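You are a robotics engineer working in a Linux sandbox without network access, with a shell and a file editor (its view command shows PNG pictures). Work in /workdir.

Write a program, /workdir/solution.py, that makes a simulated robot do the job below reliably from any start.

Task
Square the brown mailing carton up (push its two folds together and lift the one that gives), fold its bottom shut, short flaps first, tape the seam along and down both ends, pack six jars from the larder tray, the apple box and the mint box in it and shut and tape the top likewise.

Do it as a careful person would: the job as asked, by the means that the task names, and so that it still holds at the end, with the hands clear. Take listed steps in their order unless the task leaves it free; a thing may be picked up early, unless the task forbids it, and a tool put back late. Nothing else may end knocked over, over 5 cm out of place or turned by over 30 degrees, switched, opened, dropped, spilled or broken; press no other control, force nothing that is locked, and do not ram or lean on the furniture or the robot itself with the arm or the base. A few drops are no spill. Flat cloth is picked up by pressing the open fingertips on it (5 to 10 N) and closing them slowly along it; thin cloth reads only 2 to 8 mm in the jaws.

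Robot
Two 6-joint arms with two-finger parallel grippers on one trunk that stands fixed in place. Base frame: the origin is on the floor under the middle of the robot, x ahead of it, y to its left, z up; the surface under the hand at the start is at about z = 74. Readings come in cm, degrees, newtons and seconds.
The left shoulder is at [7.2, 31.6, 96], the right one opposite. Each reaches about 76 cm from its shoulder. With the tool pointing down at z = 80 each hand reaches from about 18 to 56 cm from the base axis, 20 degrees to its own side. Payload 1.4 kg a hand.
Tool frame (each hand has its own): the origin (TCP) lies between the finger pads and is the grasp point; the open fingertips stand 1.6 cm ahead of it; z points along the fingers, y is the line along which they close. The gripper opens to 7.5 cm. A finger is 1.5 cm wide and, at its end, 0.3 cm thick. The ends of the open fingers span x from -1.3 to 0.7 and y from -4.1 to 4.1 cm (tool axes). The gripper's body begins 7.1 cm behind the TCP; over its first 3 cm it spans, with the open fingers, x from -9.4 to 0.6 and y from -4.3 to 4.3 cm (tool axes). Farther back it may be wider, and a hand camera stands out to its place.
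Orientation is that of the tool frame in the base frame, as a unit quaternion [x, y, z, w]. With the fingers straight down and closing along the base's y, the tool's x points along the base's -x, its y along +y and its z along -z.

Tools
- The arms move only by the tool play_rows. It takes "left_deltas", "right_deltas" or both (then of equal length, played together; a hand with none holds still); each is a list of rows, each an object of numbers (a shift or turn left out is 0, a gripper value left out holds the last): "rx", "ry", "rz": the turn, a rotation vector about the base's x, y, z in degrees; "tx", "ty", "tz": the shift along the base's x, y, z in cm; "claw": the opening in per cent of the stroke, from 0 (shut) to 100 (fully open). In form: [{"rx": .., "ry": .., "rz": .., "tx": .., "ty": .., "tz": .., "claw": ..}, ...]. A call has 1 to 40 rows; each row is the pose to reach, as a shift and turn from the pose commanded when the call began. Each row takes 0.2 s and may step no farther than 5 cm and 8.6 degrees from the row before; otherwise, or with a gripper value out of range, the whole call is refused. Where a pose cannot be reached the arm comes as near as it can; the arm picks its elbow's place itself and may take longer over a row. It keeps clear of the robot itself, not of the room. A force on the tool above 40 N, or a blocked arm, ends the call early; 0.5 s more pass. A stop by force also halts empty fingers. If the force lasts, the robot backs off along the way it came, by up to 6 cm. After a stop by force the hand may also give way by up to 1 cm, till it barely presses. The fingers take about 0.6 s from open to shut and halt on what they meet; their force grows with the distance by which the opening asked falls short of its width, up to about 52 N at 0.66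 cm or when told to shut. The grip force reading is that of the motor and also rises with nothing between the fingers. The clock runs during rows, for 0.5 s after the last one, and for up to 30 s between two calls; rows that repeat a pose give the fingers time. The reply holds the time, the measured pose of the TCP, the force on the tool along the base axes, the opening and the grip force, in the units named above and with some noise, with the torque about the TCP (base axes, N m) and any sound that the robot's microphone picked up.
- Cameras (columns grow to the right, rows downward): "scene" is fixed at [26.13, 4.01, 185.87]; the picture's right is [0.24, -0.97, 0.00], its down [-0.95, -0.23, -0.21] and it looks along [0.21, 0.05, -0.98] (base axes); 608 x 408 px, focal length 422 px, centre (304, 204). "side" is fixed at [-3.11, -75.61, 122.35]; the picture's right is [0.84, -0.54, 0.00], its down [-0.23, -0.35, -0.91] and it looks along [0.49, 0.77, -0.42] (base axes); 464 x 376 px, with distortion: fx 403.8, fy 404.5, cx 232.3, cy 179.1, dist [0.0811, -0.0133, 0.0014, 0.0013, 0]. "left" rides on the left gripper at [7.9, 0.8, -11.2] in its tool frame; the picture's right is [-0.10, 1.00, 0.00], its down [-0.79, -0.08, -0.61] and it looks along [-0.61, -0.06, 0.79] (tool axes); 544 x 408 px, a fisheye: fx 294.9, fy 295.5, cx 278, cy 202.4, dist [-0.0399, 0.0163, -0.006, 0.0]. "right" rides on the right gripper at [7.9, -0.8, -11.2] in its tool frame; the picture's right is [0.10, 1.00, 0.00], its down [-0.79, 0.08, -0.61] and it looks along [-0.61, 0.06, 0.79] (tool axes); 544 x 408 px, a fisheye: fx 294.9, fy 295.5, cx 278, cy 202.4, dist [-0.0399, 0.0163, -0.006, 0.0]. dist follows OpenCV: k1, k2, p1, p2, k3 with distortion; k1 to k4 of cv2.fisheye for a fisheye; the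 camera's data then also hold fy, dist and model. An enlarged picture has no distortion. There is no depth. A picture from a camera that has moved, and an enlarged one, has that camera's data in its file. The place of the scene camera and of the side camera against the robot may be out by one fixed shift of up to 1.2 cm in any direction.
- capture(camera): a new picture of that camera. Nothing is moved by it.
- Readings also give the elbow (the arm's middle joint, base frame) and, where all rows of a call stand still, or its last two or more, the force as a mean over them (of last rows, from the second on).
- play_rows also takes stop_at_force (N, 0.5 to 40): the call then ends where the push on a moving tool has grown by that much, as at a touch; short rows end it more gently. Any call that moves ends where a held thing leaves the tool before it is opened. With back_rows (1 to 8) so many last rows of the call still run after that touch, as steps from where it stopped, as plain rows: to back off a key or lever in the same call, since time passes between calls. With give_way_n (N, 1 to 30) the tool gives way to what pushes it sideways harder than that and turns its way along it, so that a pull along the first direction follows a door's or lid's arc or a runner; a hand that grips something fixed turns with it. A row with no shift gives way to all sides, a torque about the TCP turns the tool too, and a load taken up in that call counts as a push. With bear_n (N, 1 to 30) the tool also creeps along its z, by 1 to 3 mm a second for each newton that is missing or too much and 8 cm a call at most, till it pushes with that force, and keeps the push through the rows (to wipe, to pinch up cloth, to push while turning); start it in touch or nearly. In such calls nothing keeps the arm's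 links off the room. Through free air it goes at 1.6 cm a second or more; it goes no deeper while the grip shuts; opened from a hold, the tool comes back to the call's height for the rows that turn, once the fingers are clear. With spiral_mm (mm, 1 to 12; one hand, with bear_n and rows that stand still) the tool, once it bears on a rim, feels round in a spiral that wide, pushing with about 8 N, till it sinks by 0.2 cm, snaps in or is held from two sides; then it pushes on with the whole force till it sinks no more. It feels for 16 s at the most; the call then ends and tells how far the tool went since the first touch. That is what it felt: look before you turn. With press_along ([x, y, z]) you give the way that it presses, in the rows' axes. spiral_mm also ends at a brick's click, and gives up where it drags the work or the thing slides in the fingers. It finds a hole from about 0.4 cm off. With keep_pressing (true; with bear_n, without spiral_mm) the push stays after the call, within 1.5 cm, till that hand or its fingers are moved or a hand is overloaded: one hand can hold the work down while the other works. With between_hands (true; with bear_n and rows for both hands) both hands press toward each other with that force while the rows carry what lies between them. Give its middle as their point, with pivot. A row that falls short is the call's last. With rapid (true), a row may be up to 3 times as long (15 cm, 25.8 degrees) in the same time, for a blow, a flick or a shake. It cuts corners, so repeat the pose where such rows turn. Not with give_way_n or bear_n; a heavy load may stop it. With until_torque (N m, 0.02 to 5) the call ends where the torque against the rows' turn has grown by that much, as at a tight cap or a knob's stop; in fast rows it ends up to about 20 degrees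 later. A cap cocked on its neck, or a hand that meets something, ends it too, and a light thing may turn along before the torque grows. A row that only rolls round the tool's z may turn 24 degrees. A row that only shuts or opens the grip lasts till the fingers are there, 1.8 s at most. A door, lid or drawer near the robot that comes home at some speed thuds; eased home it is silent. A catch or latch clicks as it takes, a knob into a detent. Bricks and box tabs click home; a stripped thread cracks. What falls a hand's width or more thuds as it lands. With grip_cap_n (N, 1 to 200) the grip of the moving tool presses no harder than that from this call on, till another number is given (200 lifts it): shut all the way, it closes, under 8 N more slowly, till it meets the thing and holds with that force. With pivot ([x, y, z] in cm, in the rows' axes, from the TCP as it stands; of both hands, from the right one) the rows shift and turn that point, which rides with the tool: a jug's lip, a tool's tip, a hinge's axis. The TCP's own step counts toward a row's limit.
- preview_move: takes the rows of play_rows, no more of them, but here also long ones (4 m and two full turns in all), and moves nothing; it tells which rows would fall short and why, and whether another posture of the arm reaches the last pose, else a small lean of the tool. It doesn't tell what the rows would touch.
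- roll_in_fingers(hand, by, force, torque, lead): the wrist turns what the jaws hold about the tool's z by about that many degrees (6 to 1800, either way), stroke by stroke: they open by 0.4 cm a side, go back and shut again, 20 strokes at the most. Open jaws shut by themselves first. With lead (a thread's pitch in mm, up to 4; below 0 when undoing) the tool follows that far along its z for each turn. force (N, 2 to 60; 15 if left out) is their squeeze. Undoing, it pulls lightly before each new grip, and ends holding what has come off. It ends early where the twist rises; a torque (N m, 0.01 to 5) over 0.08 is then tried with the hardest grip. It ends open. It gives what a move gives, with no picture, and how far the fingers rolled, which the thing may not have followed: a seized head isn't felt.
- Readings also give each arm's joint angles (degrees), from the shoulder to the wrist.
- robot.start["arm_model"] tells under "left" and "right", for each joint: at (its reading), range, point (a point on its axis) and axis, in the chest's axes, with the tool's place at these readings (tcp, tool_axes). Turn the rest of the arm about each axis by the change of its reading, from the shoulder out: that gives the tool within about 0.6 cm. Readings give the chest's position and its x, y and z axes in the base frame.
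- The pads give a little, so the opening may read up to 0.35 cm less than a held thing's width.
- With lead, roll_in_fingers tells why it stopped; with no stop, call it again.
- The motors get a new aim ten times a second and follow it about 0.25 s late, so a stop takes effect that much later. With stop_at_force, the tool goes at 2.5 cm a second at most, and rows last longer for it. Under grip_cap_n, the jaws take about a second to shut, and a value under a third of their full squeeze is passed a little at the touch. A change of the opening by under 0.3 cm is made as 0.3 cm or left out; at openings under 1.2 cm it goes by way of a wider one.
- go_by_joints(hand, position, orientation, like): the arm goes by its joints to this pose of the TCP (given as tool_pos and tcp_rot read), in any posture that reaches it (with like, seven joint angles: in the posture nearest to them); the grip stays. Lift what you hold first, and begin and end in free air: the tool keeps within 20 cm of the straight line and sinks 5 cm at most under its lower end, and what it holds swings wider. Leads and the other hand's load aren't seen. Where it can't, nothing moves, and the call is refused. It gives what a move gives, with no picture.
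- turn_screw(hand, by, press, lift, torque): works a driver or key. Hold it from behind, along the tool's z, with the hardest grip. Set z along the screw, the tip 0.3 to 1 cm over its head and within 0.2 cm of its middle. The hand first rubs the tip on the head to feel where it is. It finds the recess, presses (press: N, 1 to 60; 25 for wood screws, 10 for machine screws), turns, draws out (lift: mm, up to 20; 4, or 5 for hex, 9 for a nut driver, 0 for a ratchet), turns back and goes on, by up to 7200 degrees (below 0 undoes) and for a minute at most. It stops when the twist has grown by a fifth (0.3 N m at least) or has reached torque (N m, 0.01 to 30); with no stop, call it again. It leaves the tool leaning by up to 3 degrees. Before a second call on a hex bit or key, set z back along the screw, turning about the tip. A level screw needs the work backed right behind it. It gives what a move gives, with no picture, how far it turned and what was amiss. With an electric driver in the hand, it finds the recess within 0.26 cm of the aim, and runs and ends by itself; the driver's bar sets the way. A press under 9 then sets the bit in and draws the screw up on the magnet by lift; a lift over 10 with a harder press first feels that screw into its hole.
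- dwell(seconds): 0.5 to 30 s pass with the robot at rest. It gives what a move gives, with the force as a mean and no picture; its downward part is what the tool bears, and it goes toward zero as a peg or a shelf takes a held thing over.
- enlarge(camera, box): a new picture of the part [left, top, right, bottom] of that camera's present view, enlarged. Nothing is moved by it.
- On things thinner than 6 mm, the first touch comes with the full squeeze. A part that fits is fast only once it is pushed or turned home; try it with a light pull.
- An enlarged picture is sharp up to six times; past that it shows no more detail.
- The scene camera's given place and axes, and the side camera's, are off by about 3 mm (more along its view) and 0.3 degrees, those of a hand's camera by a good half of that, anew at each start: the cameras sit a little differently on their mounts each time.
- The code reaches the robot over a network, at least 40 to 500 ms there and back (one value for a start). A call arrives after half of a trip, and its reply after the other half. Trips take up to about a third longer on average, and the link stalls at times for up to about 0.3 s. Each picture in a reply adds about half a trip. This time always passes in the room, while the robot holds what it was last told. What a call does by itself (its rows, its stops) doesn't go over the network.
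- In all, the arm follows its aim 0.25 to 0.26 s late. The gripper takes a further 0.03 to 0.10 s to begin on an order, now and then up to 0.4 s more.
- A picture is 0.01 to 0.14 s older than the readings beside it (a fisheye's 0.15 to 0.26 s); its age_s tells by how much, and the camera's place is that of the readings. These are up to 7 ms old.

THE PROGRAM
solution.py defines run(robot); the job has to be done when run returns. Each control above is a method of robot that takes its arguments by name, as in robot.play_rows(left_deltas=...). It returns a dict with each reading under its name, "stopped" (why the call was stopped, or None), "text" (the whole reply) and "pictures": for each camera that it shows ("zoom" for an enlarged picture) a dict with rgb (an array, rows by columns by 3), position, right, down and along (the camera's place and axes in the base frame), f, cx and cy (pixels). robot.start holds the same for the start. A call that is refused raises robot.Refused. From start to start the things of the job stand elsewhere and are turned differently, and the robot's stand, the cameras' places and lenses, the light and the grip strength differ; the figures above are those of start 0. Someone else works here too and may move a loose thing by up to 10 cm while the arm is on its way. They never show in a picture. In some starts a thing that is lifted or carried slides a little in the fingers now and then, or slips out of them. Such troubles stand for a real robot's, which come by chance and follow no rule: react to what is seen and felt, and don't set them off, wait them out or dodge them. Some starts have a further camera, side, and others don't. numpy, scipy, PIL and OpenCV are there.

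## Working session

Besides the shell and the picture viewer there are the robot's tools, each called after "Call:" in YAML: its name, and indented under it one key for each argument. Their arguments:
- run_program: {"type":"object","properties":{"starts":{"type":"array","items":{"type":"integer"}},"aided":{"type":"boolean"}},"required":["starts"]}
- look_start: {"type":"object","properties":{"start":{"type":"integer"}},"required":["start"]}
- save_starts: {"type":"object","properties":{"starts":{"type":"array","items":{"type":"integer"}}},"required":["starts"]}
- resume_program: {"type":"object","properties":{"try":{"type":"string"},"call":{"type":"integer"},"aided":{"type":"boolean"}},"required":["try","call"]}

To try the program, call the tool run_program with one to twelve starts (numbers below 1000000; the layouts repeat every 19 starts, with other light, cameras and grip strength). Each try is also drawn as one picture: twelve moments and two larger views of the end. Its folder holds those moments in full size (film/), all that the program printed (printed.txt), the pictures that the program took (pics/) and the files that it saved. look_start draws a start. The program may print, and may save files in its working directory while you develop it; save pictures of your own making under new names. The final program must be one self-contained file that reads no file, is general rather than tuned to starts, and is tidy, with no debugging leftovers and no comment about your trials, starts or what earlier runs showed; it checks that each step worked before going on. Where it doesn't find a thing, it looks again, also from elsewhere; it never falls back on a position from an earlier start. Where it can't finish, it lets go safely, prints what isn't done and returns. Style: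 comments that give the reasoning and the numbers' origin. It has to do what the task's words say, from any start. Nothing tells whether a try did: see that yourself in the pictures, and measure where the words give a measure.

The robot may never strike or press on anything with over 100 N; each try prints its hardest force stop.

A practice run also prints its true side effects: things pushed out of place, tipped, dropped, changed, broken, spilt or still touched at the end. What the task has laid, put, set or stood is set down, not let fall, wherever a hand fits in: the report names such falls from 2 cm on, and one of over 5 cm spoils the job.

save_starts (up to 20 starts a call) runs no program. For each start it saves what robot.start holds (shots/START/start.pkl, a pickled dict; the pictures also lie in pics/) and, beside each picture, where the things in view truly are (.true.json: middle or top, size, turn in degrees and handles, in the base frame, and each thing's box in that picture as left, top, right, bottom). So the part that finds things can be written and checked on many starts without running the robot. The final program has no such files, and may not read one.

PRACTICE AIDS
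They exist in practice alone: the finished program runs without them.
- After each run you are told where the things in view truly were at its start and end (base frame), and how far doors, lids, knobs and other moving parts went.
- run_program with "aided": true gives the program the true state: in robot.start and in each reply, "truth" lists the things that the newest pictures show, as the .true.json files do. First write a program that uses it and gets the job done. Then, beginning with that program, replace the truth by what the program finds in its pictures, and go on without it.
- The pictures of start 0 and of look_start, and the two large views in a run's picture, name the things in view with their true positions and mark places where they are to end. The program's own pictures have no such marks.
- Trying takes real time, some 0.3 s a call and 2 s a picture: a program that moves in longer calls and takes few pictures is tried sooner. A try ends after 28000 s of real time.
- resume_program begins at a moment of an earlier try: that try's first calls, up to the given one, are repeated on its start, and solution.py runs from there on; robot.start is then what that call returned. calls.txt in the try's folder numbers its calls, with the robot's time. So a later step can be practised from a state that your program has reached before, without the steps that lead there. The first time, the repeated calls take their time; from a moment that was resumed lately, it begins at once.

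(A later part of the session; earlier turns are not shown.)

```bash
cd /workdir && cat src/c_see.py src/c_things.py
```

```text
# ---------------------------------------------------------------- perception

def blur(a, sigma):
    return cv2.GaussianBlur(a, (0, 0), sigma)


def disc(radius):
    n = 2 * max(1, int(round(radius))) + 1
    return cv2.getStructuringElement(cv2.MORPH_ELLIPSE, (n, n))


def pick(image, px, mode=cv2.INTER_LINEAR):
    """The image's values at an array of pixels of any shape."""
    flat = np.ascontiguousarray(px, np.float32).reshape(-1, 2)
    n = len(flat)
    flat = np.pad(flat, ((0, -n % 1024), (0, 0))).reshape(-1, 1024, 2)
    out = cv2.remap(image, flat, None, mode)
    return out.reshape((-1,) + image.shape[2:])[:n].reshape(px.shape[:-1] + image.shape[2:])


def sample(view, pts, mask=None):
    """Colours of base-frame points in a view, and which of them it shows."""
    px = view.pixel(pts)
    if mask is None:
        mask = np.pad(np.ones(np.subtract(view.rgb.shape[:2], 4), np.uint8), 2)
    seen = (pick(mask, px, cv2.INTER_NEAREST) > 0) & ((pts - view.pose.p) @ view.pose.R[:, 2] > 1)
    return pick(view.rgb, px).astype(np.float32), seen


def grid(frame, xs, ys, res):
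    """Points of a frame's x-y plane laid out as a map: x up, y to the left."""
    X, Y = np.meshgrid(np.arange(xs[1], xs[0], -res), np.arange(ys[1], ys[0], -res), indexing="ij")
    return frame(np.stack([X, Y, np.zeros_like(X)], -1))


class BenchMap(View):
    """Enlarged scene pictures joined into one that looks straight down from the scene camera's place."""
    RES = 0.15
    XS, YS = (12.0, 88.0), (-72.0, 68.0)

    def __init__(self, tiles):
        self.points = grid(Pose((0, 0, TABLE)), self.XS, self.YS, self.RES)
        total, weight = 0.0, 0.0
        for tile in tiles:
            colours, seen = sample(tile, self.points)
            w = cv2.distanceTransform(seen.astype(np.uint8), cv2.DIST_L2, 3)
            total, weight = total + colours * w[..., None], weight + w
        self.seen = weight > 0
        eye = tiles[0].pose.p
        View.__init__(self, dict(
            rgb=(total / np.maximum(weight, 1e-3)[..., None]).round().astype(np.uint8), position=eye,
            right=-EY, down=-EX, along=-EZ, f=(eye[2] - TABLE) / self.RES,
            cx=(self.YS[1] - eye[1]) / self.RES + 0.5, cy=(self.XS[1] - eye[0]) / self.RES + 0.5))


def map_bench(rig):
    """Covers the bench with enlarged scene pictures of about 0.13 cm a pixel."""
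    scene = rig.look("scene")
    height, width = scene.rgb.shape[:2]
    px = scene.pixel(grid(Pose((0, 0, TABLE)), (18, 80), (-64, 58), 3.0)).reshape(-1, 2)
    px = px[np.all((px > 0) & (px < (width, height)), axis=1)]
    size = np.minimum(1.0, 0.13 * scene.f[0] / (scene.pose.p[2] - TABLE)) * vec(width, height)
    low, high = px.min(0), px.max(0)
    steps = [np.linspace(low[k], max(low[k], high[k] - size[k]), 1 + math.ceil(max(0, high[k] - low[k] - size[k]) / (size[k] - 6)))
             for k in (0, 1)]
    tiles = []
    for u in steps[0]:
        for v in steps[1]:
            corner = np.minimum(vec(u, v), vec(width, height) - size)
            if np.all((px >= corner) & (px <= corner + size), axis=1).sum() > 3:
                tiles.append(rig.zoom("scene", [*corner, *(corner + size)]))
    return BenchMap(tiles)


def place(x, y, yaw, z=TABLE):
    return Pose((x, y, z), rot(EZ, yaw))


def log_colours(rgb):
    """Logarithms, so that a step between two colours is as strong in dim light as in bright."""
    return np.log(np.asarray(rgb, np.float32) + 8)


def find_flat_carton(bench):
    """The flat carton's frame (x toward its top flaps, y toward its left fold) by its outline, creases and two slots."""
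    res, best = 0.2, (-np.inf, None)

    def score_map(frame, half):
        pts = grid(frame, (-half, half), (-half - 6, half + 6), res)
        img = blur(log_colours(sample(bench, pts)[0]), 0.8)
        across, along = (np.minimum(np.linalg.norm(g, axis=-1), 0.06) for g in np.gradient(img, axis=(0, 1)))
        grey = img.mean(-1)
        slot = np.clip(np.minimum(np.roll(grey, 4, 1), np.roll(grey, -4, 1)) - grey, 0, 0.4)
        crease = np.clip(np.minimum(np.roll(grey, 4, 0), np.roll(grey, -4, 0)) - grey, -0.05, 0.08)

        def line(image, x, y, dx, dy):
            mean = cv2.blur(image, (max(1, round(dy / res)), max(1, round(dx / res))))
            return ndimage.shift(mean, (x / res, y / res), order=0)

        total = 0.0
        for s in (-1, 1):
            total = (total + np.log(0.01 + line(across, s * FLAT_WIDE / 2, 0, 0, FLAT_LONG - 2))
                     + np.log(0.01 + line(along, 0, s * FLAT_LONG / 2, FLAT_WIDE - 2, 0))
                     + np.log(0.03 + line(slot, s * 8.7, FLAT_LONG / 2 - WIDE - 0.1, 6, 0))
                     + np.log(0.07 + line(crease, s * DEEP / 2, 0, 0, FLAT_LONG - 2)))
        k = np.unravel_index(np.argmax(total), total.shape)
        return total[k], Pose(pts[k], frame.R)

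    for yaw in np.arange(-40, 40.1, 2.0):
        best = max(best, score_map(place(43, 0, yaw, TABLE + 1.1), 36), key=lambda b: b[0])
    rough = best[1]
    for turn in np.arange(-1.5, 1.6, 0.5):
        best = max(best, score_map(rough.turned(EZ, turn), 16), key=lambda b: b[0])
    return place(*best[1].p[:2], heading(best[1].R[:, 0])), best[0]


# Jars and boxes have their origin in the middle of their top; the gun has it at the front of its handle, x toward the roller.
JAR_RADIUS, JAR_HEIGHT, LID_HEIGHT, TRAY_FLOOR = 2.5, 6.6, 1.3, 0.4
BOX = vec(5.6, 3.4, 7.2)
GUN_Z, HUB, ROLLER, ROLLER_RADIUS = 2.9, vec(5.9, 2.5, 0), vec(16.45, -3.4, 0), 1.2


def drum(middle, radius, low, high):
    a = np.linspace(0, 2 * np.pi, 28, endpoint=False)
    return np.vstack([np.column_stack([radius * np.cos(a), radius * np.sin(a), np.full_like(a, z)]) for z in (low, high)]) + middle


def brick(low, high):
    return np.array(list(itertools.product(*(np.linspace(a, b, 3) for a, b in zip(low, high)))))


LID_SOLIDS = [drum((0, 0, 0), JAR_RADIUS - 0.1, -LID_HEIGHT, 0)]
BOX_SOLIDS = [brick(BOX * (-0.5, -0.5, -1), BOX * (0.5, 0.5, 0))]
GUN_SOLIDS = [drum(HUB, 3.75, 2.4, 2.5), np.vstack([brick((-13, -1.1, -0.8), (0, 1.1, 0.8)), brick((-13, -0.6, -1.3), (0, 0.6, 1.3))])]


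def tints(view):
    """Red over green and green over blue, as logarithms and counted from the colour that the bench has in this camera."""
    c = blur(log_colours(view.rgb), 0.7)
    return c[..., 0] - c[..., 1] - view.wood[0], c[..., 1] - c[..., 2] - view.wood[1]


def wood_tint(colours):
    c = log_colours(colours).reshape(-1, 3)
    return np.median(c[:, :2] - c[:, 1:], axis=0)


def likeness(view, colour):
    """From 0 to 1. Against the wood, red reads (0.6, -0.25), green (-0.5, 0.05), and lids and tape (0.2, 0.45)."""
    a, b = tints(view)
    margins = {"red": (a - b - 0.42, a - 0.2), "green": (-0.27 - a, b + 0.22), "gold": (1.3 * (b - 0.2), 0.3 - a + b)}[colour]
    return np.clip(0.5 + 2.5 * np.minimum(*margins), 0, 1)


def outline(view, points, n=48):
    """Evenly spread pixels on the outline of a convex solid, with the outward directions."""
    hull = cv2.convexHull(view.pixel(points).astype(np.float32))[:, 0]
    edges = np.roll(hull, -1, 0) - hull
    lengths = np.linalg.norm(edges, axis=1) + 1e-6
    ends = np.cumsum(lengths)
    along = (np.arange(n) + 0.5) / n * ends[-1]
    k = np.searchsorted(ends, along)
    way = edges[k] / lengths[k, None]
    return hull[k] + way * (along - ends[k] + lengths[k])[:, None], way[:, ::-1] * (1, -1)


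def cm_in_pixels(view, point):
    return view.f[0] / ((point - view.pose.p) @ view.pose.R[:, 2] if not view.model else np.linalg.norm(point - view.pose.p))


def outline_score(view, image, solids, pose, reach):
    """How much more of a colour lies just inside than just outside the solids' outlines (1 at best)."""
    px, out = (np.vstack(v) for v in zip(*(outline(view, pose(solid)) for solid in solids)))
    steps = reach * cm_in_pixels(view, pose.p) * vec(-1, -0.6, -0.25, 0.25, 0.6, 1)
    at = px + steps[:, None, None] * out
    values = ndimage.map_coordinates(image, [at[..., 1], at[..., 0]], order=1)
    return values[:3].mean() - values[3:].mean()


def nudged(pose, v):
    """The pose moved over the bench by v[:2] and turned by v[2] tenths of a radian."""
    return pose.shifted(vec(v[0], v[1], 0)).turned(EZ, 5.73 * v[2]) if len(v) > 2 else pose.shifted(vec(*v, 0))


def climb(score, pose, step, freedoms=3):
    """The best pose near this one, and its score."""
    first = np.vstack([np.zeros(freedoms), step * np.eye(freedoms)])
    best = optimize.minimize(lambda v: -score(nudged(pose, v)), first[0], method="Nelder-Mead",
                             options=dict(initial_simplex=first, xatol=0.04 * step, fatol=1e-3))
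    return nudged(pose, best.x), -best.fun


def fit_outline(view, image, solids, guesses, freedoms=3):
    wide, fine = (functools.partial(outline_score, view, image, solids, reach=r) for r in (1.0, 0.35))
    fits = [climb(fine, climb(wide, g, 0.7, freedoms)[0], 0.25, freedoms) for g in sorted(guesses, key=wide)[-3:]]
    return max(fits, key=lambda f: f[1])


def blobs(view, image, z, middle, half, radius):
    """Places at a height where a colour fills a disc of this radius, the fullest first."""
    res = 0.25
    pts = grid(Pose((*middle[:2], z)), (-half, half), (-half, half), res)
    ahead = (pts - view.pose.p) @ view.pose.R[:, 2] > 1
    flat = pick(image, view.pixel(pts)) * ahead
    kernel = disc(radius / res).astype(np.float32)
    filled = blur(cv2.filter2D(flat, -1, kernel / kernel.sum()), 3)
    found = []
    while filled.max() > 0.45 and len(found) < 24:
        k = np.unravel_index(filled.argmax(), filled.shape)
        found.append(pts[k])
        filled[np.linalg.norm(pts - pts[k], axis=-1) < max(2 * radius, 3.5)] = 0
    return found


def distinct(fits, least):
    """The poses of those fits that score well enough, the best first, each place once."""
    kept = []
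    for pose, score in sorted(fits, key=lambda f: -f[1]):
        if score > least and all(pose.gap(k)[0] > 3 for k in kept):
            kept.append(pose)
    return kept


def find_jars(view, middle, half, floor=TRAY_FLOOR):
    image = likeness(view, "gold")
    spots = blobs(view, image, TABLE + floor + JAR_HEIGHT, middle, half, 2.1)
    return distinct([fit_outline(view, image, LID_SOLIDS, [Pose(p)], 2) for p in spots], 0.4)


def find_boxes(view, colour, middle, half, floor=0.0, gun=None):
    image, fits = likeness(view, colour), []
    for solid in GUN_SOLIDS if gun else ():
        # The gun is as red as the apple box.
        grown = solid + 0.5 * np.sign(solid - solid.mean(0))
        cv2.fillConvexPoly(image, cv2.convexHull(np.clip(view.pixel(gun(grown)), -9999, 9999).astype(np.int32)), 0)
    for p in blobs(view, image, TABLE + floor + BOX[2], middle, half, 1.5):
        # The blob may be the top or a side, which shows nearer to the camera.
        away = unit(vec(*(p - view.pose.p)[:2], 0))
        guesses = [Pose(p + d * away, rot(EZ, yaw)) for d in (0, 1.5, 3) for yaw in range(0, 180, 15)]
        fits.append(fit_outline(view, image, BOX_SOLIDS, guesses))
    return distinct(fits, 0.36)


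def find_gun(view, middle, half):
    image = likeness(view, "red")
    fits = []
    for p in blobs(view, image, TABLE + GUN_Z + 2.5, middle, half, 3.3):
        guesses = [Pose(p - 2.5 * EZ, rot(EZ, yaw)) @ Pose(-HUB) for yaw in range(0, 360, 4)]
        fits.append(fit_outline(view, image, GUN_SOLIDS, guesses))
    return next(iter(distinct(fits, 0.42)), None)


def find_bench_edges(bench):
    """The x of the bench's front edge and the y of its right end: the floor is greyer than the wood."""
    wood = tints(bench)[1] > -0.14
    edges = []
    for axis, band in ((0, np.abs(bench.points[..., 1]) < 45), (1, np.abs(bench.points[..., 0] - 55) < 14)):
        votes = np.where(band & bench.seen, np.where(wood, 1.0, -1.0), 0.0).sum(1 - axis)
        edges.append(np.take(bench.points, np.argmax(np.cumsum(votes)), axis)[0, axis])
    return edges
```

```bash
cd /workdir && cat src/d_calib.py exp/old_e_job.py exp/e10.py exp/e15.py
```

```text
# --------------------------------------------------------------- calibration

def grain(rgb, valid, sigma):
    """The wood's pattern without light and shade: a band pass, scaled to even contrast."""
    g, k = log_colours(rgb.mean(-1)), valid.astype(np.float32)
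    d = (blur(g * k, sigma) / (blur(k, sigma) + 1e-4) - blur(g * k, 3 * sigma) / (blur(k, 3 * sigma) + 1e-4)) * k
    return d / np.sqrt(blur(d * d, 5 * sigma) / (blur(k, 5 * sigma) + 1e-3) + 0.006 ** 2)


def beside_fingers(view):
    """Mask of a hand picture without the black gripper and the lens's dark corners."""
    dark = cv2.morphologyEx((view.rgb.max(-1) < 60).astype(np.uint8), cv2.MORPH_OPEN, np.ones((7, 7), np.uint8))
    mask = 1 - cv2.dilate(dark, np.ones((15, 15), np.uint8))
    mask[300:] = mask[:3] = mask[:, :3] = mask[:, -3:] = 0
    return mask


def locate_camera(bench, bare, view, pivot):
    """A hand camera's true pose, found by laying its picture of the bench over the map; None if they don't match."""
    res, first = bench.RES, view.pose
    col, row = bench.pixel(vec(*(first.p + 10 * first.R[:, 2])[:2], TABLE)).astype(int)
    part = (slice(max(row - 200, 0), row + 200), slice(max(col - 200, 0), col + 200))
    pts, rgb, known = bench.points[part], bench.rgb[part].astype(np.float32), bare[part]
    near = np.linalg.norm(pts[..., :2] - first.p[:2], axis=-1) < 1.3 * (first.p[2] - TABLE)
    mask = beside_fingers(view)

    # The error is mostly a turn about the fingertips: try each yaw, and let a shift stand in for the tilt.
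    wood, best = np.pad(grain(rgb[::2, ::2], known[::2, ::2], 1.0), 14), (-np.inf, None)
    for yaw in np.arange(-9, 9.1, 1.5):
        view.pose = first.turned(EZ, yaw, pivot)
        colours, seen = sample(view, pts[::2, ::2], mask)
        match = cv2.matchTemplate(wood, grain(colours, seen & near[::2, ::2], 1.0), cv2.TM_CCORR)
        shift = (14 - np.array(np.unravel_index(match.argmax(), match.shape))) * 2 * res
        best = max(best, (match.max(), view.pose.shifted(vec(*shift, 0))), key=lambda b: b[0])
    view.pose = best[1]

    # Gauss-Newton on all six freedoms; places that don't correlate (things, shadows) lose their weight.
    for sigma, skip, rounds in ((1.5, 2, 8), (1.0, 2, 6), (1.2, 1, 5)):
        p, k, n = pts[::skip, ::skip], known[::skip, ::skip], near[::skip, ::skip]
        a = grain(rgb[::skip, ::skip], k, sigma)
        for _ in range(rounds):
            colours, seen = sample(view, p, mask)
            b = grain(colours, seen & n & k, sigma)
            use = cv2.erode((seen & n & k).astype(np.uint8), np.ones((5, 5), np.uint8)) > 0
            alike = (blur(a * b, 8 * sigma) / np.sqrt(blur(a * a, 8 * sigma) * blur(b * b, 8 * sigma) + 1e-3))[use]
            if use.sum() < 1000:
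                return None
            weight = np.clip(alike, 0, 1) ** 3 / (1 + (a - b)[use] ** 2)
            slope = -np.stack(np.gradient((a + b) / 2), -1)[use] / (res * skip)
            ray = p[use] - view.pose.p
            normal = np.column_stack([slope, -(slope * ray[:, :2]).sum(1) / ray[:, 2]])
            J = np.hstack([normal, np.radians(np.cross(ray, normal))])
            change = 1.3 * np.linalg.solve(J.T @ (J * weight[:, None]) + np.eye(6), J.T @ (weight * (b - a)[use]))
            view.pose = Pose(view.pose.p + change[:3], from_rotvec(change[3:]) @ view.pose.R)
    good = (alike > 0.6).sum() > 8000 and np.abs(change).max() < 0.04
    return view.pose if good else None


def fit_arms(shots, nadir):
    """Both arms' models and the map's scale from (side, joints, read tool pose, read camera pose, true camera pose)."""
    def misfits(x):
        models = {s: ArmModel(s, ArmModel.USUAL + x[14 * k:14 * k + 14] * ArmModel.SPREAD) for k, s in enumerate(SIDES)}
        rows = []
        for side, q, read, camera, found in shots:
            guess = models[side].true_pose(q, read) @ models[side].mount @ read.inv() @ camera
            place_ = nadir + (1 + 0.006 * x[28]) * (guess.p - nadir)
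            rows.append(np.r_[(found.p - place_) / 0.07, rotvec(found.R @ guess.R.T) / 0.15])
        return models, np.array(rows)

    x = np.zeros(29)
    for loss in ("linear", "cauchy"):
        x = optimize.least_squares(lambda v: np.r_[misfits(v)[1].ravel(), v], x, loss=loss, f_scale=2.5, max_nfev=8).x
    models, rows = misfits(x)
    return models, 0.006 * x[28], np.sqrt((rows ** 2).mean(1))


# Looks for the left arm (the right one mirrors them): place, heading, lean, and turns about the tool's x and z.
CALIBRATION_LOOKS = (((38, 44, 96), 45, 15, 10, 0), ((52, 36, 94), -25, 25, -15, -20), ((54, 20, 93), 10, 15, 15, -35),
                     ((46, 16, 95), -45, 25, 0, 15), ((32, 18, 91), -10, 0, -15, -45), ((30, 30, 97), 0, 20, 20, 55),
                     ((44, 40, 92), 15, 5, -20, 50), ((28, 44, 93), 50, 5, 0, -40))


def calibrate(rig, bench, bare):
    """The motors' readings are some degrees off: measure both arms against the scene camera's map."""
    shots, wood = [], {s: [] for s in SIDES}
    for rise in (0.0, 2.5):
        for (x, y, z), yaw, lean, swing, roll in CALIBRATION_LOOKS:
            goals = {}
            for side in SIDES:
                s = hand_sign(side)
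                goals[side] = Pose((x - rise, s * y, z + rise), down(s * yaw, lean) @ rot(EX, s * swing) @ rot(EZ, s * roll))
            rig.move(**goals, step=4.5, turn=8.2, hold=1)
            for side, arm in rig.arms.items():
                view = rig.look(side)
                camera = arm.read @ (arm.at @ arm.model.mount).inv() @ view.pose
                found = locate_camera(bench, bare, view, arm.at.p)
                if found is not None:
                    shots.append((side, arm.q, arm.read, camera, found))
                    points = bench.points[bare][::40]
                    colours, seen = sample(view, points, beside_fingers(view))
                    wood[side].append(bench.wood + wood_tint(colours[seen]) - wood_tint(sample(bench, points[seen])[0]))
        models, scale, misfit = fit_arms(shots, vec(*bench.pose.p[:2], TABLE))
        good = [sum(shot[0] == side and m < 2.5 for shot, m in zip(shots, misfit)) for side in SIDES]
        if min(good) >= 4:
            break
    else:
        raise Failed("the hand cameras could not be matched with the scene camera")
    for side, arm in rig.arms.items():
        arm.refit(models[side])
        rig.wood[side] = np.median(wood[side], axis=0)
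    # A map that came out too large was taken from lower down than the camera's data say.
    rig.scene_drop = (bench.pose.p[2] - TABLE) * scale / (1 + scale)
    bench.pose = bench.pose.shifted(-rig.scene_drop * EZ)


# ----------------------------------------------------------------- the job


def tip_at(point, R, tip=TIP):
    return Pose(point - R @ tip, R)


PARK = {s: Pose((14, 56 * hand_sign(s), 98), down(60 * hand_sign(s))) for s in SIDES}


class Job:
    def __init__(self, robot):
        self.rig = Rig(robot)

    def survey(self):
        rig = self.rig
        rig.move(**PARK, step=4.5, turn=8.2)
        bench = map_bench(rig)
        flat, _ = find_flat_carton(bench)
        inside = np.abs(flat.inv()(bench.points))
        bare = bench.seen & ((inside[..., 0] > FLAT_WIDE / 2 + 3) | (inside[..., 1] > FLAT_LONG / 2 + 3))
        print(calibrate(rig, bench, bare), rig.scene_drop, [a.model.numbers for a in rig.arms.values()])
        self.flat, _ = find_flat_carton(bench)
        self.bench = bench
def run(robot):
    job=begin(robot,'006_start2','a'); rig=job.rig
    off=job.off=job.flat.p-tframe().p
    F=job.flat; G=place(33,-10,0)
    def pads(F,dz): return {s:F@tip_at(vec(0,11*hand_sign(s),1.0+dz[s]),down(0)) for s in SIDES}
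    z0={s:0 for s in SIDES}
    rig.move(**pads(F,{s:3 for s in SIDES}),claw=0); rig.move(**pads(F,{s:.8 for s in SIDES}),step=1)
    dz=rig.feel(pads(F,z0))
    rig.move(**pads(F,dz),push=-3*EZ,rows=2)
    rig.move(**pads(G,dz),push=-3*EZ+4*unit(G.p-F.p),step=1.2,turn=3)
    rig.move(**pads(G,dz),push=-3*EZ);rig.move(**pads(G,{s:4 for s in SIDES}),push=0)
    F=tframe().shifted(off); print(F.p,heading(F.R[:,0]))
    rig.left.contact=vec(-0.3,-0.3,1.6); rig.right.contact=vec(-0.3,-3.75,1.6)
    dz=dict(z0)
    def at(gap,zl,zr,th=2,ll=30):
        c=vec(-2,-3.5-15*math.cos(math.radians(th))-gap,zr+15*math.sin(math.radians(th))-0.52+dz['right'])
        return dict(left=F@tip_at(vec(-2,18.5+gap,zl+dz['left']),rot(EX,-ll)@down(0),rig.left.contact),
                    right=F@tip_at(c,rot(EX,14+th/6)@down(0),rig.right.contact))
    rig.move(**at(1.2,4,4),claw=dict(left=0,right=100)); rig.move(**at(1.2,1.2,1),step=1.5)
    d=rig.feel(at(1.2,0.3,0)); print(d); dz.update(d)
    rig.move(**at(1.2,0.33,0.75),push=0); rig.move(**at(0,0.33,0.75),step=0.4)
    y=F.R[:,1]
    def rep(tag):
        o=[]
        for s,a in rig.arms.items():
            t=F.inv()@a.at; o.append('%s %s F %s'%(s[0],(t(a.contact)-dz[s]*EZ).round(1)[1:],(F.R.T@a.force).round(0)[1:]))
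        c=truth('brown mailing carton')
        print(NCALL[0],tag,*o,theta(),c[0]['foot_top_z'][1] if c else '')
    for f,th in ((6,2),(6,10),(10,10),(14,10),(18,10),(22,10),(26,10)):
        rig.move(**at(0,0.33,0.75,th),push={'left':-f*y,'right':f*y},step=0.5,rows=3,hold=1); rep(f)
        if theta()>4: break
    else: return
    for th,f in ((16,11),(24,9),(35,6),(50,4),(70,3),(90,2)):
        u=unit(F(0,18.5,0)-at(0,0,0,th)['right'](rig.right.contact))
        rig.move(**at(0,0.33,0.75,th),push={'left':-f*u,'right':f*u},step=0.8,rows=3); rep(th)
    checkpoint(job,'b')
    for top in (90,115,135):
        ll=30 if top==90 else 45
        rig.move(**at(0,0.33,0.75,min(top,95),ll=ll),step=1.2); 
        if top>95: rig.move(right=[at(0,0.33,1.0,t)['right'] for t in np.arange(100,top+1,5)],step=1.2)
        rep(top); snap(rig,F(0,5,7),cams=('side',))
        th=top
        while theta()<th+12 and th>15:
            th-=15; rig.move(right=at(0,0.33,0.75,th)['right'],push=0,step=1.2); rep(' back %d'%th)
        F=tframe().shifted(off)
        rig.move(**at(0,0.33,0.75,th,ll=30))
        rig.move(right=[at(0,0.33,0.75,t)['right'] for t in np.arange(th,91,5)] or rig.right.aim,step=1.2)
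def run(robot):
    job=begin(robot,'015_start2','b'); rig=job.rig; L,R=rig.left,rig.right
    T=tbox().shifted(job.off); G=place(45,-4,0)
    relL,relR=T.inv()@L.aim,T.inv()@R.aim
    print(relL(L.contact),relR(R.contact),theta())
    def rt(T,th,lean,fwd,drop):
        c=vec(-2,-11-15*math.cos(math.radians(th)),0.7+15*math.sin(math.radians(th)))
        c+=drop*vec(0,1/math.tan(math.radians(th)),-1)+vec(0,-0.35/math.sin(math.radians(th)),0)
        return T@tip_at(c,rot(EY,-fwd)@rot(EX,lean)@down(0),R.contact)
    u=unit(vec(0,22,-15))
    rig.move(left=G@relL,right=rt(G,90,29,22,1.0),push={'left':-3*u,'right':3*u},step=1.2,turn=4); tshow('carried')
    rig.move(right=rt(G,92,12,22,1.45),step=.6,turn=4); show(rig,'straddle',['right'])
    rig.move(right=rt(G,92,12,22,1.45),push=vec(0,2,-7),rows=3); show(rig,'press',['right']); print(theta())
    snap(rig,G(0,0,10),cams=('side',))
    rig.move(left=[L.aim.shifted(vec(0,3,3)),L.aim.shifted(vec(-4,10,14))],push=0); print(theta())
    rig.move(right=[rt(G,t,12,22,1.45) for t in np.arange(96,133,4)],push=vec(0,1,-6),step=1); print(theta(),R.force)
    for k in range(2): rig.call('dwell',seconds=4); print(theta())
    for t in (115,100,85):
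        rig.move(right=rt(G,t,12,22,1.45).shifted(vec(0,-1,1)*(t<=100)),push=0,step=0.8); print(t,theta())
    rig.move(right=R.aim.shifted(vec(-3,-4,4))); print('rest',theta()); rig.move(right=Pose((25,-35,98),down(20))); print(theta())
    checkpoint(job,'d')
    T=tbox().shifted(job.off); th=theta(); L.contact=R.contact=TIP
    box=T@Pose((0,-15*math.cos(math.radians(th)),0.35+15*math.sin(math.radians(th))-7.5),np.column_stack([EY,EZ,EX]))
    hold=Pose((0.5,7.68,-12.3+1.5),tool_axes(rot(EY,-42)@EZ,EX))
    def held(b,p): return b@hold.turned(EX,p,vec(0,7.68,-4.8))
    grip=held(box,22); back=grip.shifted(-5*grip.R[:,2])
    rig.move(left=[back.shifted(3*EZ),back],claw=100); rig.move(left=grip,step=1.5); snap(rig,box.p,cams=('side',))
    rig.move(left=grip,claw=0,hold=4,grip_cap_n=20); show(rig,'grip',['left']); tshow()
    corners=np.array([[x,y,z] for x in (-11,11) for y in (-7.85,7.85) for z in (-12.3,12.3)])
    path=[]; c1=vec(44,-3,0)
    for t in np.linspace(0,1,13):
        b=Pose(box.p+t*(c1-box.p),rot(EZ,t*(132-heading(box.R[:,0])))@rot(box.R[:,0],90*t)@box.R)
        b.p[2]+=TABLE+min(1,t*8)*2.0-b(corners)[:,2].min(); path.append(held(b,22-10*t))
    rig.move(left=path[:5],step=1.5,turn=5); snap(rig,box.p+5*EZ,cams=('side',))
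    rig.move(left=path[5:9],step=1.5,turn=5); snap(rig,box.p+5*EZ,cams=('side',))
    rig.move(left=path[9:],step=1.5,turn=5); snap(rig,box.p+5*EZ,cams=('side',))
    end=held(b.shifted(-2*EZ),0)
    rig.move(left=end,step=0.5,turn=3); show(rig,'down',['left'])
    rig.move(left=end,claw=50,hold=2,grip_cap_n=200); rig.move(left=end.shifted(-5*end.R[:,2])); rig.move(left=Pose((20,42,100),down(0,20)))
    snap(rig,vec(44,-3,88)); tall('carton inside'); 
    save('card',rig.close_up(vec(84,-3,90),16))
    checkpoint(job,'e')
```

```bash
cd /workdir && cat exp/tape.py exp/flaps.py exp/flip.py exp/e52_.py exp/e53_.py
```

```text
GRIP_B=Pose((-1.6,0,-0.7),down(180)); ROLLER=vec(16.45,-3.4,0)
def gun_pose(C,u,z,psi,y=0):
    gx=-EZ*math.cos(math.radians(psi))-EX*math.sin(math.radians(psi)); gy=-EX*math.cos(math.radians(psi))+EZ*math.sin(math.radians(psi))
    return C@Pose((u,y,z),np.column_stack([gx,gy,np.cross(gx,gy)]))@Pose(-ROLLER)@GRIP_B
def seam_path(s,r=1.2,half=11.35):
    """roller centre (u,z) and inward normal; s = tape length from the middle of the top; corners take 2 units"""
    k=np.sign(s) or 1; d=abs(s)-half
    if d<=0: return s,r,-EZ
    a=math.radians(min(d/2,1)*90); n=vec(k*math.sin(a),0,math.cos(a))
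    return k*half+r*n[0],r*n[2]-max(d-2,0),-n
def tape_seam(rig,job,h,which='bottom',stage=0):
    L,R=rig.left,rig.right
    S=tstand().shifted(job.off); C=S.shifted((h+.25)*EZ); R.contact=GRIP_B.inv()(ROLLER); fix=np.zeros(3)
    def roller(): return C.inv()(R.at(R.contact))
    def tr(tag):
        T=S.inv()@tstand().shifted(job.off)
        print(NCALL[0],tag,flaps(which),'C',T.p[:2].round(1),'%.0f'%heading(T.R[:,0]),'roller',roller().round(1),'F',(S.R.T@R.force).round(0))
    def go(tag,*pts,step=.8):
        rows=[]
        for p,q in zip(pts,pts[1:]):
            n=math.ceil(max(math.hypot(q[0]-p[0],q[1]-p[1])/step,abs(q[2]-p[2])/4,abs(q[3]-p[3])/2,abs(q[4]-p[4])/2,.1))
            for v in np.linspace(p,q,n+1)[1:]: rows.append((gun_pose(C,v[0]+fix[0],v[1]+fix[2],v[2],y=fix[1]),0,C.R@vec(v[3],0,v[4])))
        rig.play({'right':rows+rows[-1:]}); tr(tag); return pts[-1]
    def settle(p):
        for _ in range(3):
            miss=vec(p[0],0,p[1])-roller()
            if np.abs(miss).max()<.45: break
            fix[:]+=miss*.8; go(' settle',p,p)
    p=go('near',(-19,-2,-15,0,0),(-13.6,-5,-10,0,0),step=1.5); settle(p); fix[::2]=0
    p=go('press',p,(-12.55,-5,-10,6,0))
    p=go('up',p,(-12.55,-4.2,-9,6,.7),(-12.55,-.9,-3,6,.7))
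    p=go('corner',p,(-12.7,-.7,-3,.5,0),(-12.7,1,-1,.5,0),(-11.8,1.7,0,0,0),(-10.2,1.7,0,0,0)); settle(p); fix[2]=0
    p=go('down',p,(-10.2,1.2,0,0,-6.5)); fix[0]=0
    p=go('along',p,(-3,1.2,5,.5,-6.5))
    P=C@tip_at(vec(9,-5.8,0),rot(level(90+140),-50)@down(140+45),vec(.3,0,1.6)); L.contact=vec(.3,0,1.6)
    rig.move(left=L.aim.shifted(2.5*EZ),push=0,step=1); rig.move(left=P.shifted(2*EZ),claw=0); rig.move(left=P,step=.7); rig.move(left=P,push=-16*EZ,rows=3); tr('held')
    p=go('along',p,(4,1.2,12,.5,-6.5),(8,1.2,25,.5,-6.5),(10.1,1.2,36,.3,-6.5))
    p=go('corner',p,(10.3,1.5,38,0,0),(12.2,1.5,44,0,0),(13.1,.6,48,0,0),(13.1,-1,50,0,0)); settle(p); fix[0]=0
    p=go('press',p,(12.55,-1,50,-6,0)); fix[2]=0
    p=go('wall',p,(12.55,-5.1,50,-6,-.5)); snap(rig,C(5,0,0),half=14)
    for psi in (42,34,26):
        p=go('cut %d'%psi,p,(12.55,-5.1,psi,-5,0))
    p=go('off',p,(13.2,-5.1,26,0,0),(16,-5,30,0,0))
    p=go('up',p,(16,3,30,0,0),step=1.5)
    p=go('away',p,(-6,6,0,0,0),step=2.5)
    rig.move(left=L.aim.shifted(2.5*EZ),push=0,step=1); rig.move(left=Pose(S(30,-3,h+2),S.R@down(180,25))); snap(rig,C(0,0,0),half=16,cams=('scene','side','left'))
def fetch_gun(rig,job):
    R=rig.right; G=tgun().shifted(job.off)
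    A=Pose((-3.4,0,-0.7),down(0,25)); B=GRIP_B
    rig.move(right=[(G@A).shifted(7*EZ),G@A],claw=60,step=2.5); rig.move(right=G@A,claw=0,hold=3)
    R.load=(A.inv()(4,1.5,0),3.7); H=place(35,-46,60,76.9)
    rig.move(right=[(G@A).shifted(6*EZ),(H@A).shifted(6*EZ),(H@A).shifted(.8*EZ)],step=2.5)
    R.load=(np.zeros(3),0)
    rig.move(right=H@A,step=.5); rig.move(right=H@A,claw=60,hold=2)
    mid=Pose(H.p+vec(0,0,12),down(-25))
    rig.move(right=[(H@A).shifted(8*EZ),mid,(H@B).shifted(8*EZ),H@B],step=2.5,turn=8); rig.move(right=H@B,claw=0,hold=3)
    R.load=(B.inv()(4,1.5,0),3.7)
    rig.move(right=(H@B).shifted(14*EZ),step=2.5); return H
def stand_up(rig,job,box,c1,hd,low=12.3):
    L=rig.left; L.contact=TIP
    hold=Pose((0.5,7.68,-12.3+1.5),tool_axes(rot(EY,-42)@EZ,EX))
    def held(b,p): return b@hold.turned(EX,p,vec(0,7.68,-4.8))
    grip=held(box,18); back=grip.shifted(-5*grip.R[:,2])
    rig.move(left=[back.shifted(3*EZ),back],claw=100); rig.move(left=grip,step=1.5)
    rig.move(left=grip,claw=0,hold=4,grip_cap_n=20)
    corners=np.array([[x,y,z] for x in (-11,11) for y in (-7.85,7.85) for z in (-12.3,low)])
    path=[]
    for t in np.linspace(0,1,13):
        b=Pose(box.p+t*(c1-box.p),rot(EZ,t*(hd-heading(box.R[:,0])))@rot(box.R[:,0],90*t)@box.R)
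        b.p[2]+=TABLE+min(1,t*8)*2.0-b(corners)[:,2].min(); path.append(held(b,18-8*t))
    rig.move(left=path,step=1.5,turn=5)
    end=held(b.shifted(-2*EZ),0)
    rig.move(left=end,step=0.5,turn=3)
    rig.move(left=end,claw=50,hold=2,grip_cap_n=200); rig.move(left=end.shifted(-5*end.R[:,2])); rig.move(left=Pose((20,42,100),down(0,20)))
def on(out,half,z,a,r=6.0,gap=0.0,u=0):
    a=math.radians(a); n=out*math.cos(a)+EZ*math.sin(a); d=-out*math.sin(a)+EZ*math.cos(a)
    return half*out+z*EZ+r*d+(0.175+gap)*n+u
def rep(rig,tag,which='bottom'):
    L,R=rig.left,rig.right
    print(NCALL[0],tag,flaps(which),'th',theta(),'F',L.force.round(0),R.force.round(0),'gap',L.gap,[(t['centre'],t['yaw']) for t in truth('brown mailing carton')])
def ang(n,which='bottom'): return 99 if os.environ.get('DRY') else ([x['now'] for x in Rig.truth if n+' '+which in x['name']] or [99])[0]
def fold_pose(out,h,a,u,g=3.3,up=0,wide=0):
    short=abs(out[0])>.5
    g=wide+(np.interp(a,[0,10,20,30,40,52,62,72,82,90],[3.1,2.25,1.65,1.2,.8,.8,1.7,2.6,3.1,g]))
    if short: half,z,base,rho=11.18,h-.4,down(-90,18),np.interp(a,[0,52,62,90],[50,50,46,15])
    else: half,z,base,rho=7.68,h,down(180,58),np.interp(a,[0,52,62,72,82,90],[50,50,44,22,8,0])
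    ax=np.cross(out,EZ); Rm=rot(ax,rho)@base
    P=on(out,half,z,a,r=7.6,u=u)-np.interp(a,[0,40,60,80],[1.8,1.6,1.6,1.9])*rot(ax,max(a,rho))@EZ
    return tip_at(P+up*EZ,Rm,vec(.5,np.sign(out@base[:,1])*g/2,1.6)),g
def back_pose(out,h,a,y=-.5):
    Rm=rot(EX,-14 if out[0]<0 else -8)@down(heading(-out),-30); k=np.interp(a,[0,45,65,75],[3,2.4,2,0])
    return tip_at(on(out,11.18,h-.4,a,r=np.interp(a,[65,75],[7.6,5.6]),u=y*EY),Rm,vec(-.5-.69*k,0,1.6-.72*k))
def bar_pose(h,up,y=2.8): return tip_at(vec(5.8,y,h-.22+up),rot(EX,-max(up-2,0)*2)@down(180,-35),vec(-.5,0,1.6))
def close_flaps(rig,job,h,first=0,over=105,which='bottom'):
    L,R=rig.left,rig.right; END=vec(.3,0,1.6)
    S=tstand().shifted(job.off)
    def play(**tr):
        rig.play({s:t+t[-1:] for s,t in tr.items()},slides=True)
    def tr(tag,arm):
        T=S.inv()@tstand().shifted(job.off)
        print(NCALL[0],tag,flaps(which),'th',theta(),'C',T.p[:2].round(1),'%.0f'%heading(T.R[:,0]),'err',(S.R.T@(arm.at(TIP)-arm.aim(TIP))).round(1),'F',(S.R.T@arm.force).round(0))
    def fold(arm,out,u,stops,f,g=3.3,a0=0):
        P=fold_pose(out,h,0,u,g)[0]; arm.contact=vec(.5,np.sign(out@P.R[:,1])*1.0,.5)
        for a1 in stops:
            rows=[]; c=arm.claw*.075
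            for a in np.linspace(a0,a1,1+math.ceil((a1-a0)/5)):
                P,w=fold_pose(out,h,a,u,g); rows.append((S@P,c/.075,-EZ*f*np.interp(a,[0,10,25,50,65],[1,1,.85,.85,1])))
                if abs(w-c)>.33: c=w
            rows.append((rows[-1][0],c/.075,rows[-1][2]))
            play(**{arm.side:rows}); tr('%s %d g%.2f'%(out[:2],a1,arm.gap),arm); a0=a1
    def onto(arm,out,u,g=3.3,via=[]):
        P=S@fold_pose(out,h,0,u,wide=1.4)[0]; o=S.R@out
        rig.move(**{arm.side:via+[P.shifted(5.6*EZ)]},claw=4.5/.075); rig.move(**{arm.side:P.shifted(.7*EZ)},step=1.2); arm.contact=vec(.5,np.sign(o@P.R[:,1])*1.5,0)
        rig.move(**{arm.side:S@fold_pose(out,h,0,u)[0]},claw=3.1/.075,push=-4*EZ,rows=3,hold=1); tr('on',arm)
    if first<=0:
        R.contact=vec(-2,0,0)
        for out in (-EX,EX):
            S=tstand().shifted(job.off); P=S@back_pose(out,h,0)
            via=[Pose(S(-14,8,h+11),S.R@down(-90,24))] if out[0]<0 else [Pose(S(-2,0,h+11),S.R@down(-90,24))]
            rig.move(right=via+[P.shifted(2.5*EZ),P.shifted(.6*EZ)],claw=0,turn=8.2); a0=0
            for a1 in (20,45,over):
                play(right=[(S@back_pose(out,h,a),0,S.R@(-EZ*np.interp(a,[0,30,90],[1.5,3.2,4])-out*np.interp(a,[0,30,90],[.5,.9,0]))) for a in np.linspace(a0,a1,1+math.ceil((a1-a0)/6))]); tr('%s %d'%(out[:2],a1),R); a0=a1
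            if ang('left' if out[0]>0 else 'right',which)<80: return False
            rig.call('dwell',seconds=1.5)
            rig.move(right=[S@back_pose(out,h,a) for a in (85,65)]+[(S@back_pose(out,h,60)).shifted(4.5*EZ)],push=0,step=1.5); tr('off',R)
    S=tstand().shifted(job.off)
    if first<=1:
        R.contact=vec(-5,0,-1.55)
        rig.move(right=S@bar_pose(h,5.5),claw=0)
        rig.move(right=S@bar_pose(h,-.5),push=-5*EZ,step=.8); tr('bar',R); 
    if first<=1.5:
        S=tstand().shifted(job.off)
        onto(L,-EY,8.2*EX,via=[(S@fold_pose(-EY,h,0,8.2*EX)[0]).shifted(S.R@vec(10,-1,3))])
        fold(L,-EY,8.2*EX,(52,),6)
    if ang('back',which)<35: return False
    if first<=2:
        A=(52,55,57,58,62,68,75,82,90); U=(-.5,-.5,.5,3,5.5,6,6,6,6)
        F=[fold_pose(-EY,h,a,8.2*EX) for a in A]; G=[F[0][1]]+[g for P,g in F]
        play(left=[(S@P,g/.075,-6*EZ) for (P,_),g in zip(F,G)],right=[(S@bar_pose(h,u),0,-5*EZ*(u<0)) for u in U]); tr('A 90',L); R.contact=END
        rig.move(right=Pose(S(-3,0,h+8),S.R@down(-90,24)))
    if ang('back',which)<70: return False
    def ra(gap=0): return S@tip_at(on(-EY,7.68,h,90,r=5.8,gap=gap,u=-2*EX),down(-90,18),END)
    if first<=3:
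        S=tstand().shifted(job.off)
        rig.move(right=ra(1.5),step=2); rig.move(right=ra(),push=-14*EZ,step=.5); tr('pinned',R)
        rig.move(left=L.aim.shifted(S.R@vec(1,0,2.5)),push=0,step=1)
        onto(L,EY,6.5*EX,4.8,via=[L.aim.shifted(S.R@vec(9,0,4)),(S@fold_pose(EY,h,0,6.5*EX,4.8)[0]).shifted(S.R@vec(6,1,3.2))])
        fold(L,EY,6.5*EX,(52,90),6,4.8)
        L.contact=END; rig.move(left=L.aim,push=-20*EZ,rows=3)
    if ang('front',which)<70: return False
    rig.move(right=ra(4),push=0,step=1.2); tr('released',L)
    R.contact=TIP
    rig.move(right=[R.aim.shifted(vec(-2,-16,0)),Pose((44,-38,95),down(10,20))],step=4)
    return True
def park_gun(rig,H):
    R=rig.right; P=H@GRIP_B
    rig.move(right=[Pose((42,-40,104),P.toward(R.aim,.5).R),P.shifted(12*EZ),P.shifted(.8*EZ)],step=2.5)
    R.load=(np.zeros(3),0); R.contact=TIP
    rig.move(right=P,step=.5); rig.move(right=P,claw=60,hold=2); rig.move(right=[P.shifted(12*EZ),Pose((42,-40,95),down(0,20))])
def spin(S):
    c={x['name'].split('carton')[-1].strip():S.inv()(x['centre']) for x in Rig.truth if 'carton' in x['name'] and 'centre' in x}
    for w in ('left','right','front','back'):
        if w+' wall' in c and w+' top flap' in c:
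            d=c[w+' wall']-c[w+' top flap']; return round(math.degrees(math.atan2(-d[1],d[2])))
    return {k:v.round(1) for k,v in c.items()}
def flip(rig,job,S,y0=1.5,z0=9.0,f=7):
    L,R=rig.left,rig.right; END=vec(0,0,1.6); L.contact=R.contact=END; hd=heading(S.R[:,0])
    def poses(t,z,out=0,y=y0):
        return dict(left=tip_at(S(11.35+out,y,z),down(hd+180,65)@rot(EZ,85-185*t),END),right=tip_at(S(-11.35-out,y,z),down(84,65)@rot(EZ,20+50*t),END))
    def tr(tag):
        print(NCALL[0],tag,'spin',spin(S.shifted(-job.off)),*[(S.inv()(a.at(END))).round(1) for a in (L,R)],*[(S.R.T@a.force).round(0) for a in (L,R)])
    push=dict(left=-f*S.R[:,0],right=f*S.R[:,0])
    b=poses(0,z0,1.5); a={s:p.shifted(-6*p.R[:,2]+3*EZ) for s,p in b.items()}
    rig.move(**{s:[a[s],b[s]] for s in SIDES},claw=0); tr('near')
    rig.move(**poses(0,z0),step=.6); rig.move(**poses(0,z0),push=push,rows=4,hold=1); tr('pinched')
    rig.move(**poses(0,14),step=1); tr('lifted')
    for t0,t1 in ((0,.25),(.25,.5),(.5,.75),(.75,1)):
        P=[poses(t,14) for t in np.linspace(t0,t1,8)[1:]]
        rig.move(**{s:[p[s] for p in P] for s in SIDES},turn=8.2); tr('t %.2f'%t1)
    snap(rig,S(0,0,12),half=22)
    rig.move(**poses(1,8.6),step=.8); tr('down')
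    rig.move(**poses(1,8.6,.3),push=0,rows=3); rig.move(**poses(1,9,3)); tr('off')
    snap(rig,S(0,0,12),half=22)
def run(robot):
    job=begin(robot,'019_start2','d'); h=17.2; rig=job.rig; L,R=rig.left,rig.right
    T=tbox().shifted(job.off); th=theta(); L.contact=R.contact=TIP
    box=T@Pose((0,-15*math.cos(math.radians(th)),0.35+15*math.sin(math.radians(th))-7.5),np.column_stack([EY,EZ,EX]))
    stand_up(rig,job,box,vec(42,-8,0),126); rep(rig,'stands')
    if os.environ.get('DRY'): globals()['tstand']=lambda: place(42,-8,126).shifted(-job.off)
    checkpoint(job,'e')
    ok=close_flaps(rig,job,h); S=tstand().shifted(job.off)
    if not ok: return
    H=fetch_gun(rig,job); C=S.shifted(17.4*EZ)
    rig.move(right=[Pose((42,-40,102),(H@GRIP_B).toward(gun_pose(C,-17,0,-15),.3).R),gun_pose(C,-19,-2,-15)])
    checkpoint(job,'g')
    tape_seam(rig,job,h)
    checkpoint(job,'h')
def run(robot):
    job=begin(robot,'052_start2','h'); rig=job.rig
    S=tstand().shifted(job.off); job.H=place(35,-46,60,76.9)
    park_gun(rig,job.H); job.S=S
    checkpoint(job,'i')
    flip(rig,job,S)
    checkpoint(job,'j')
```

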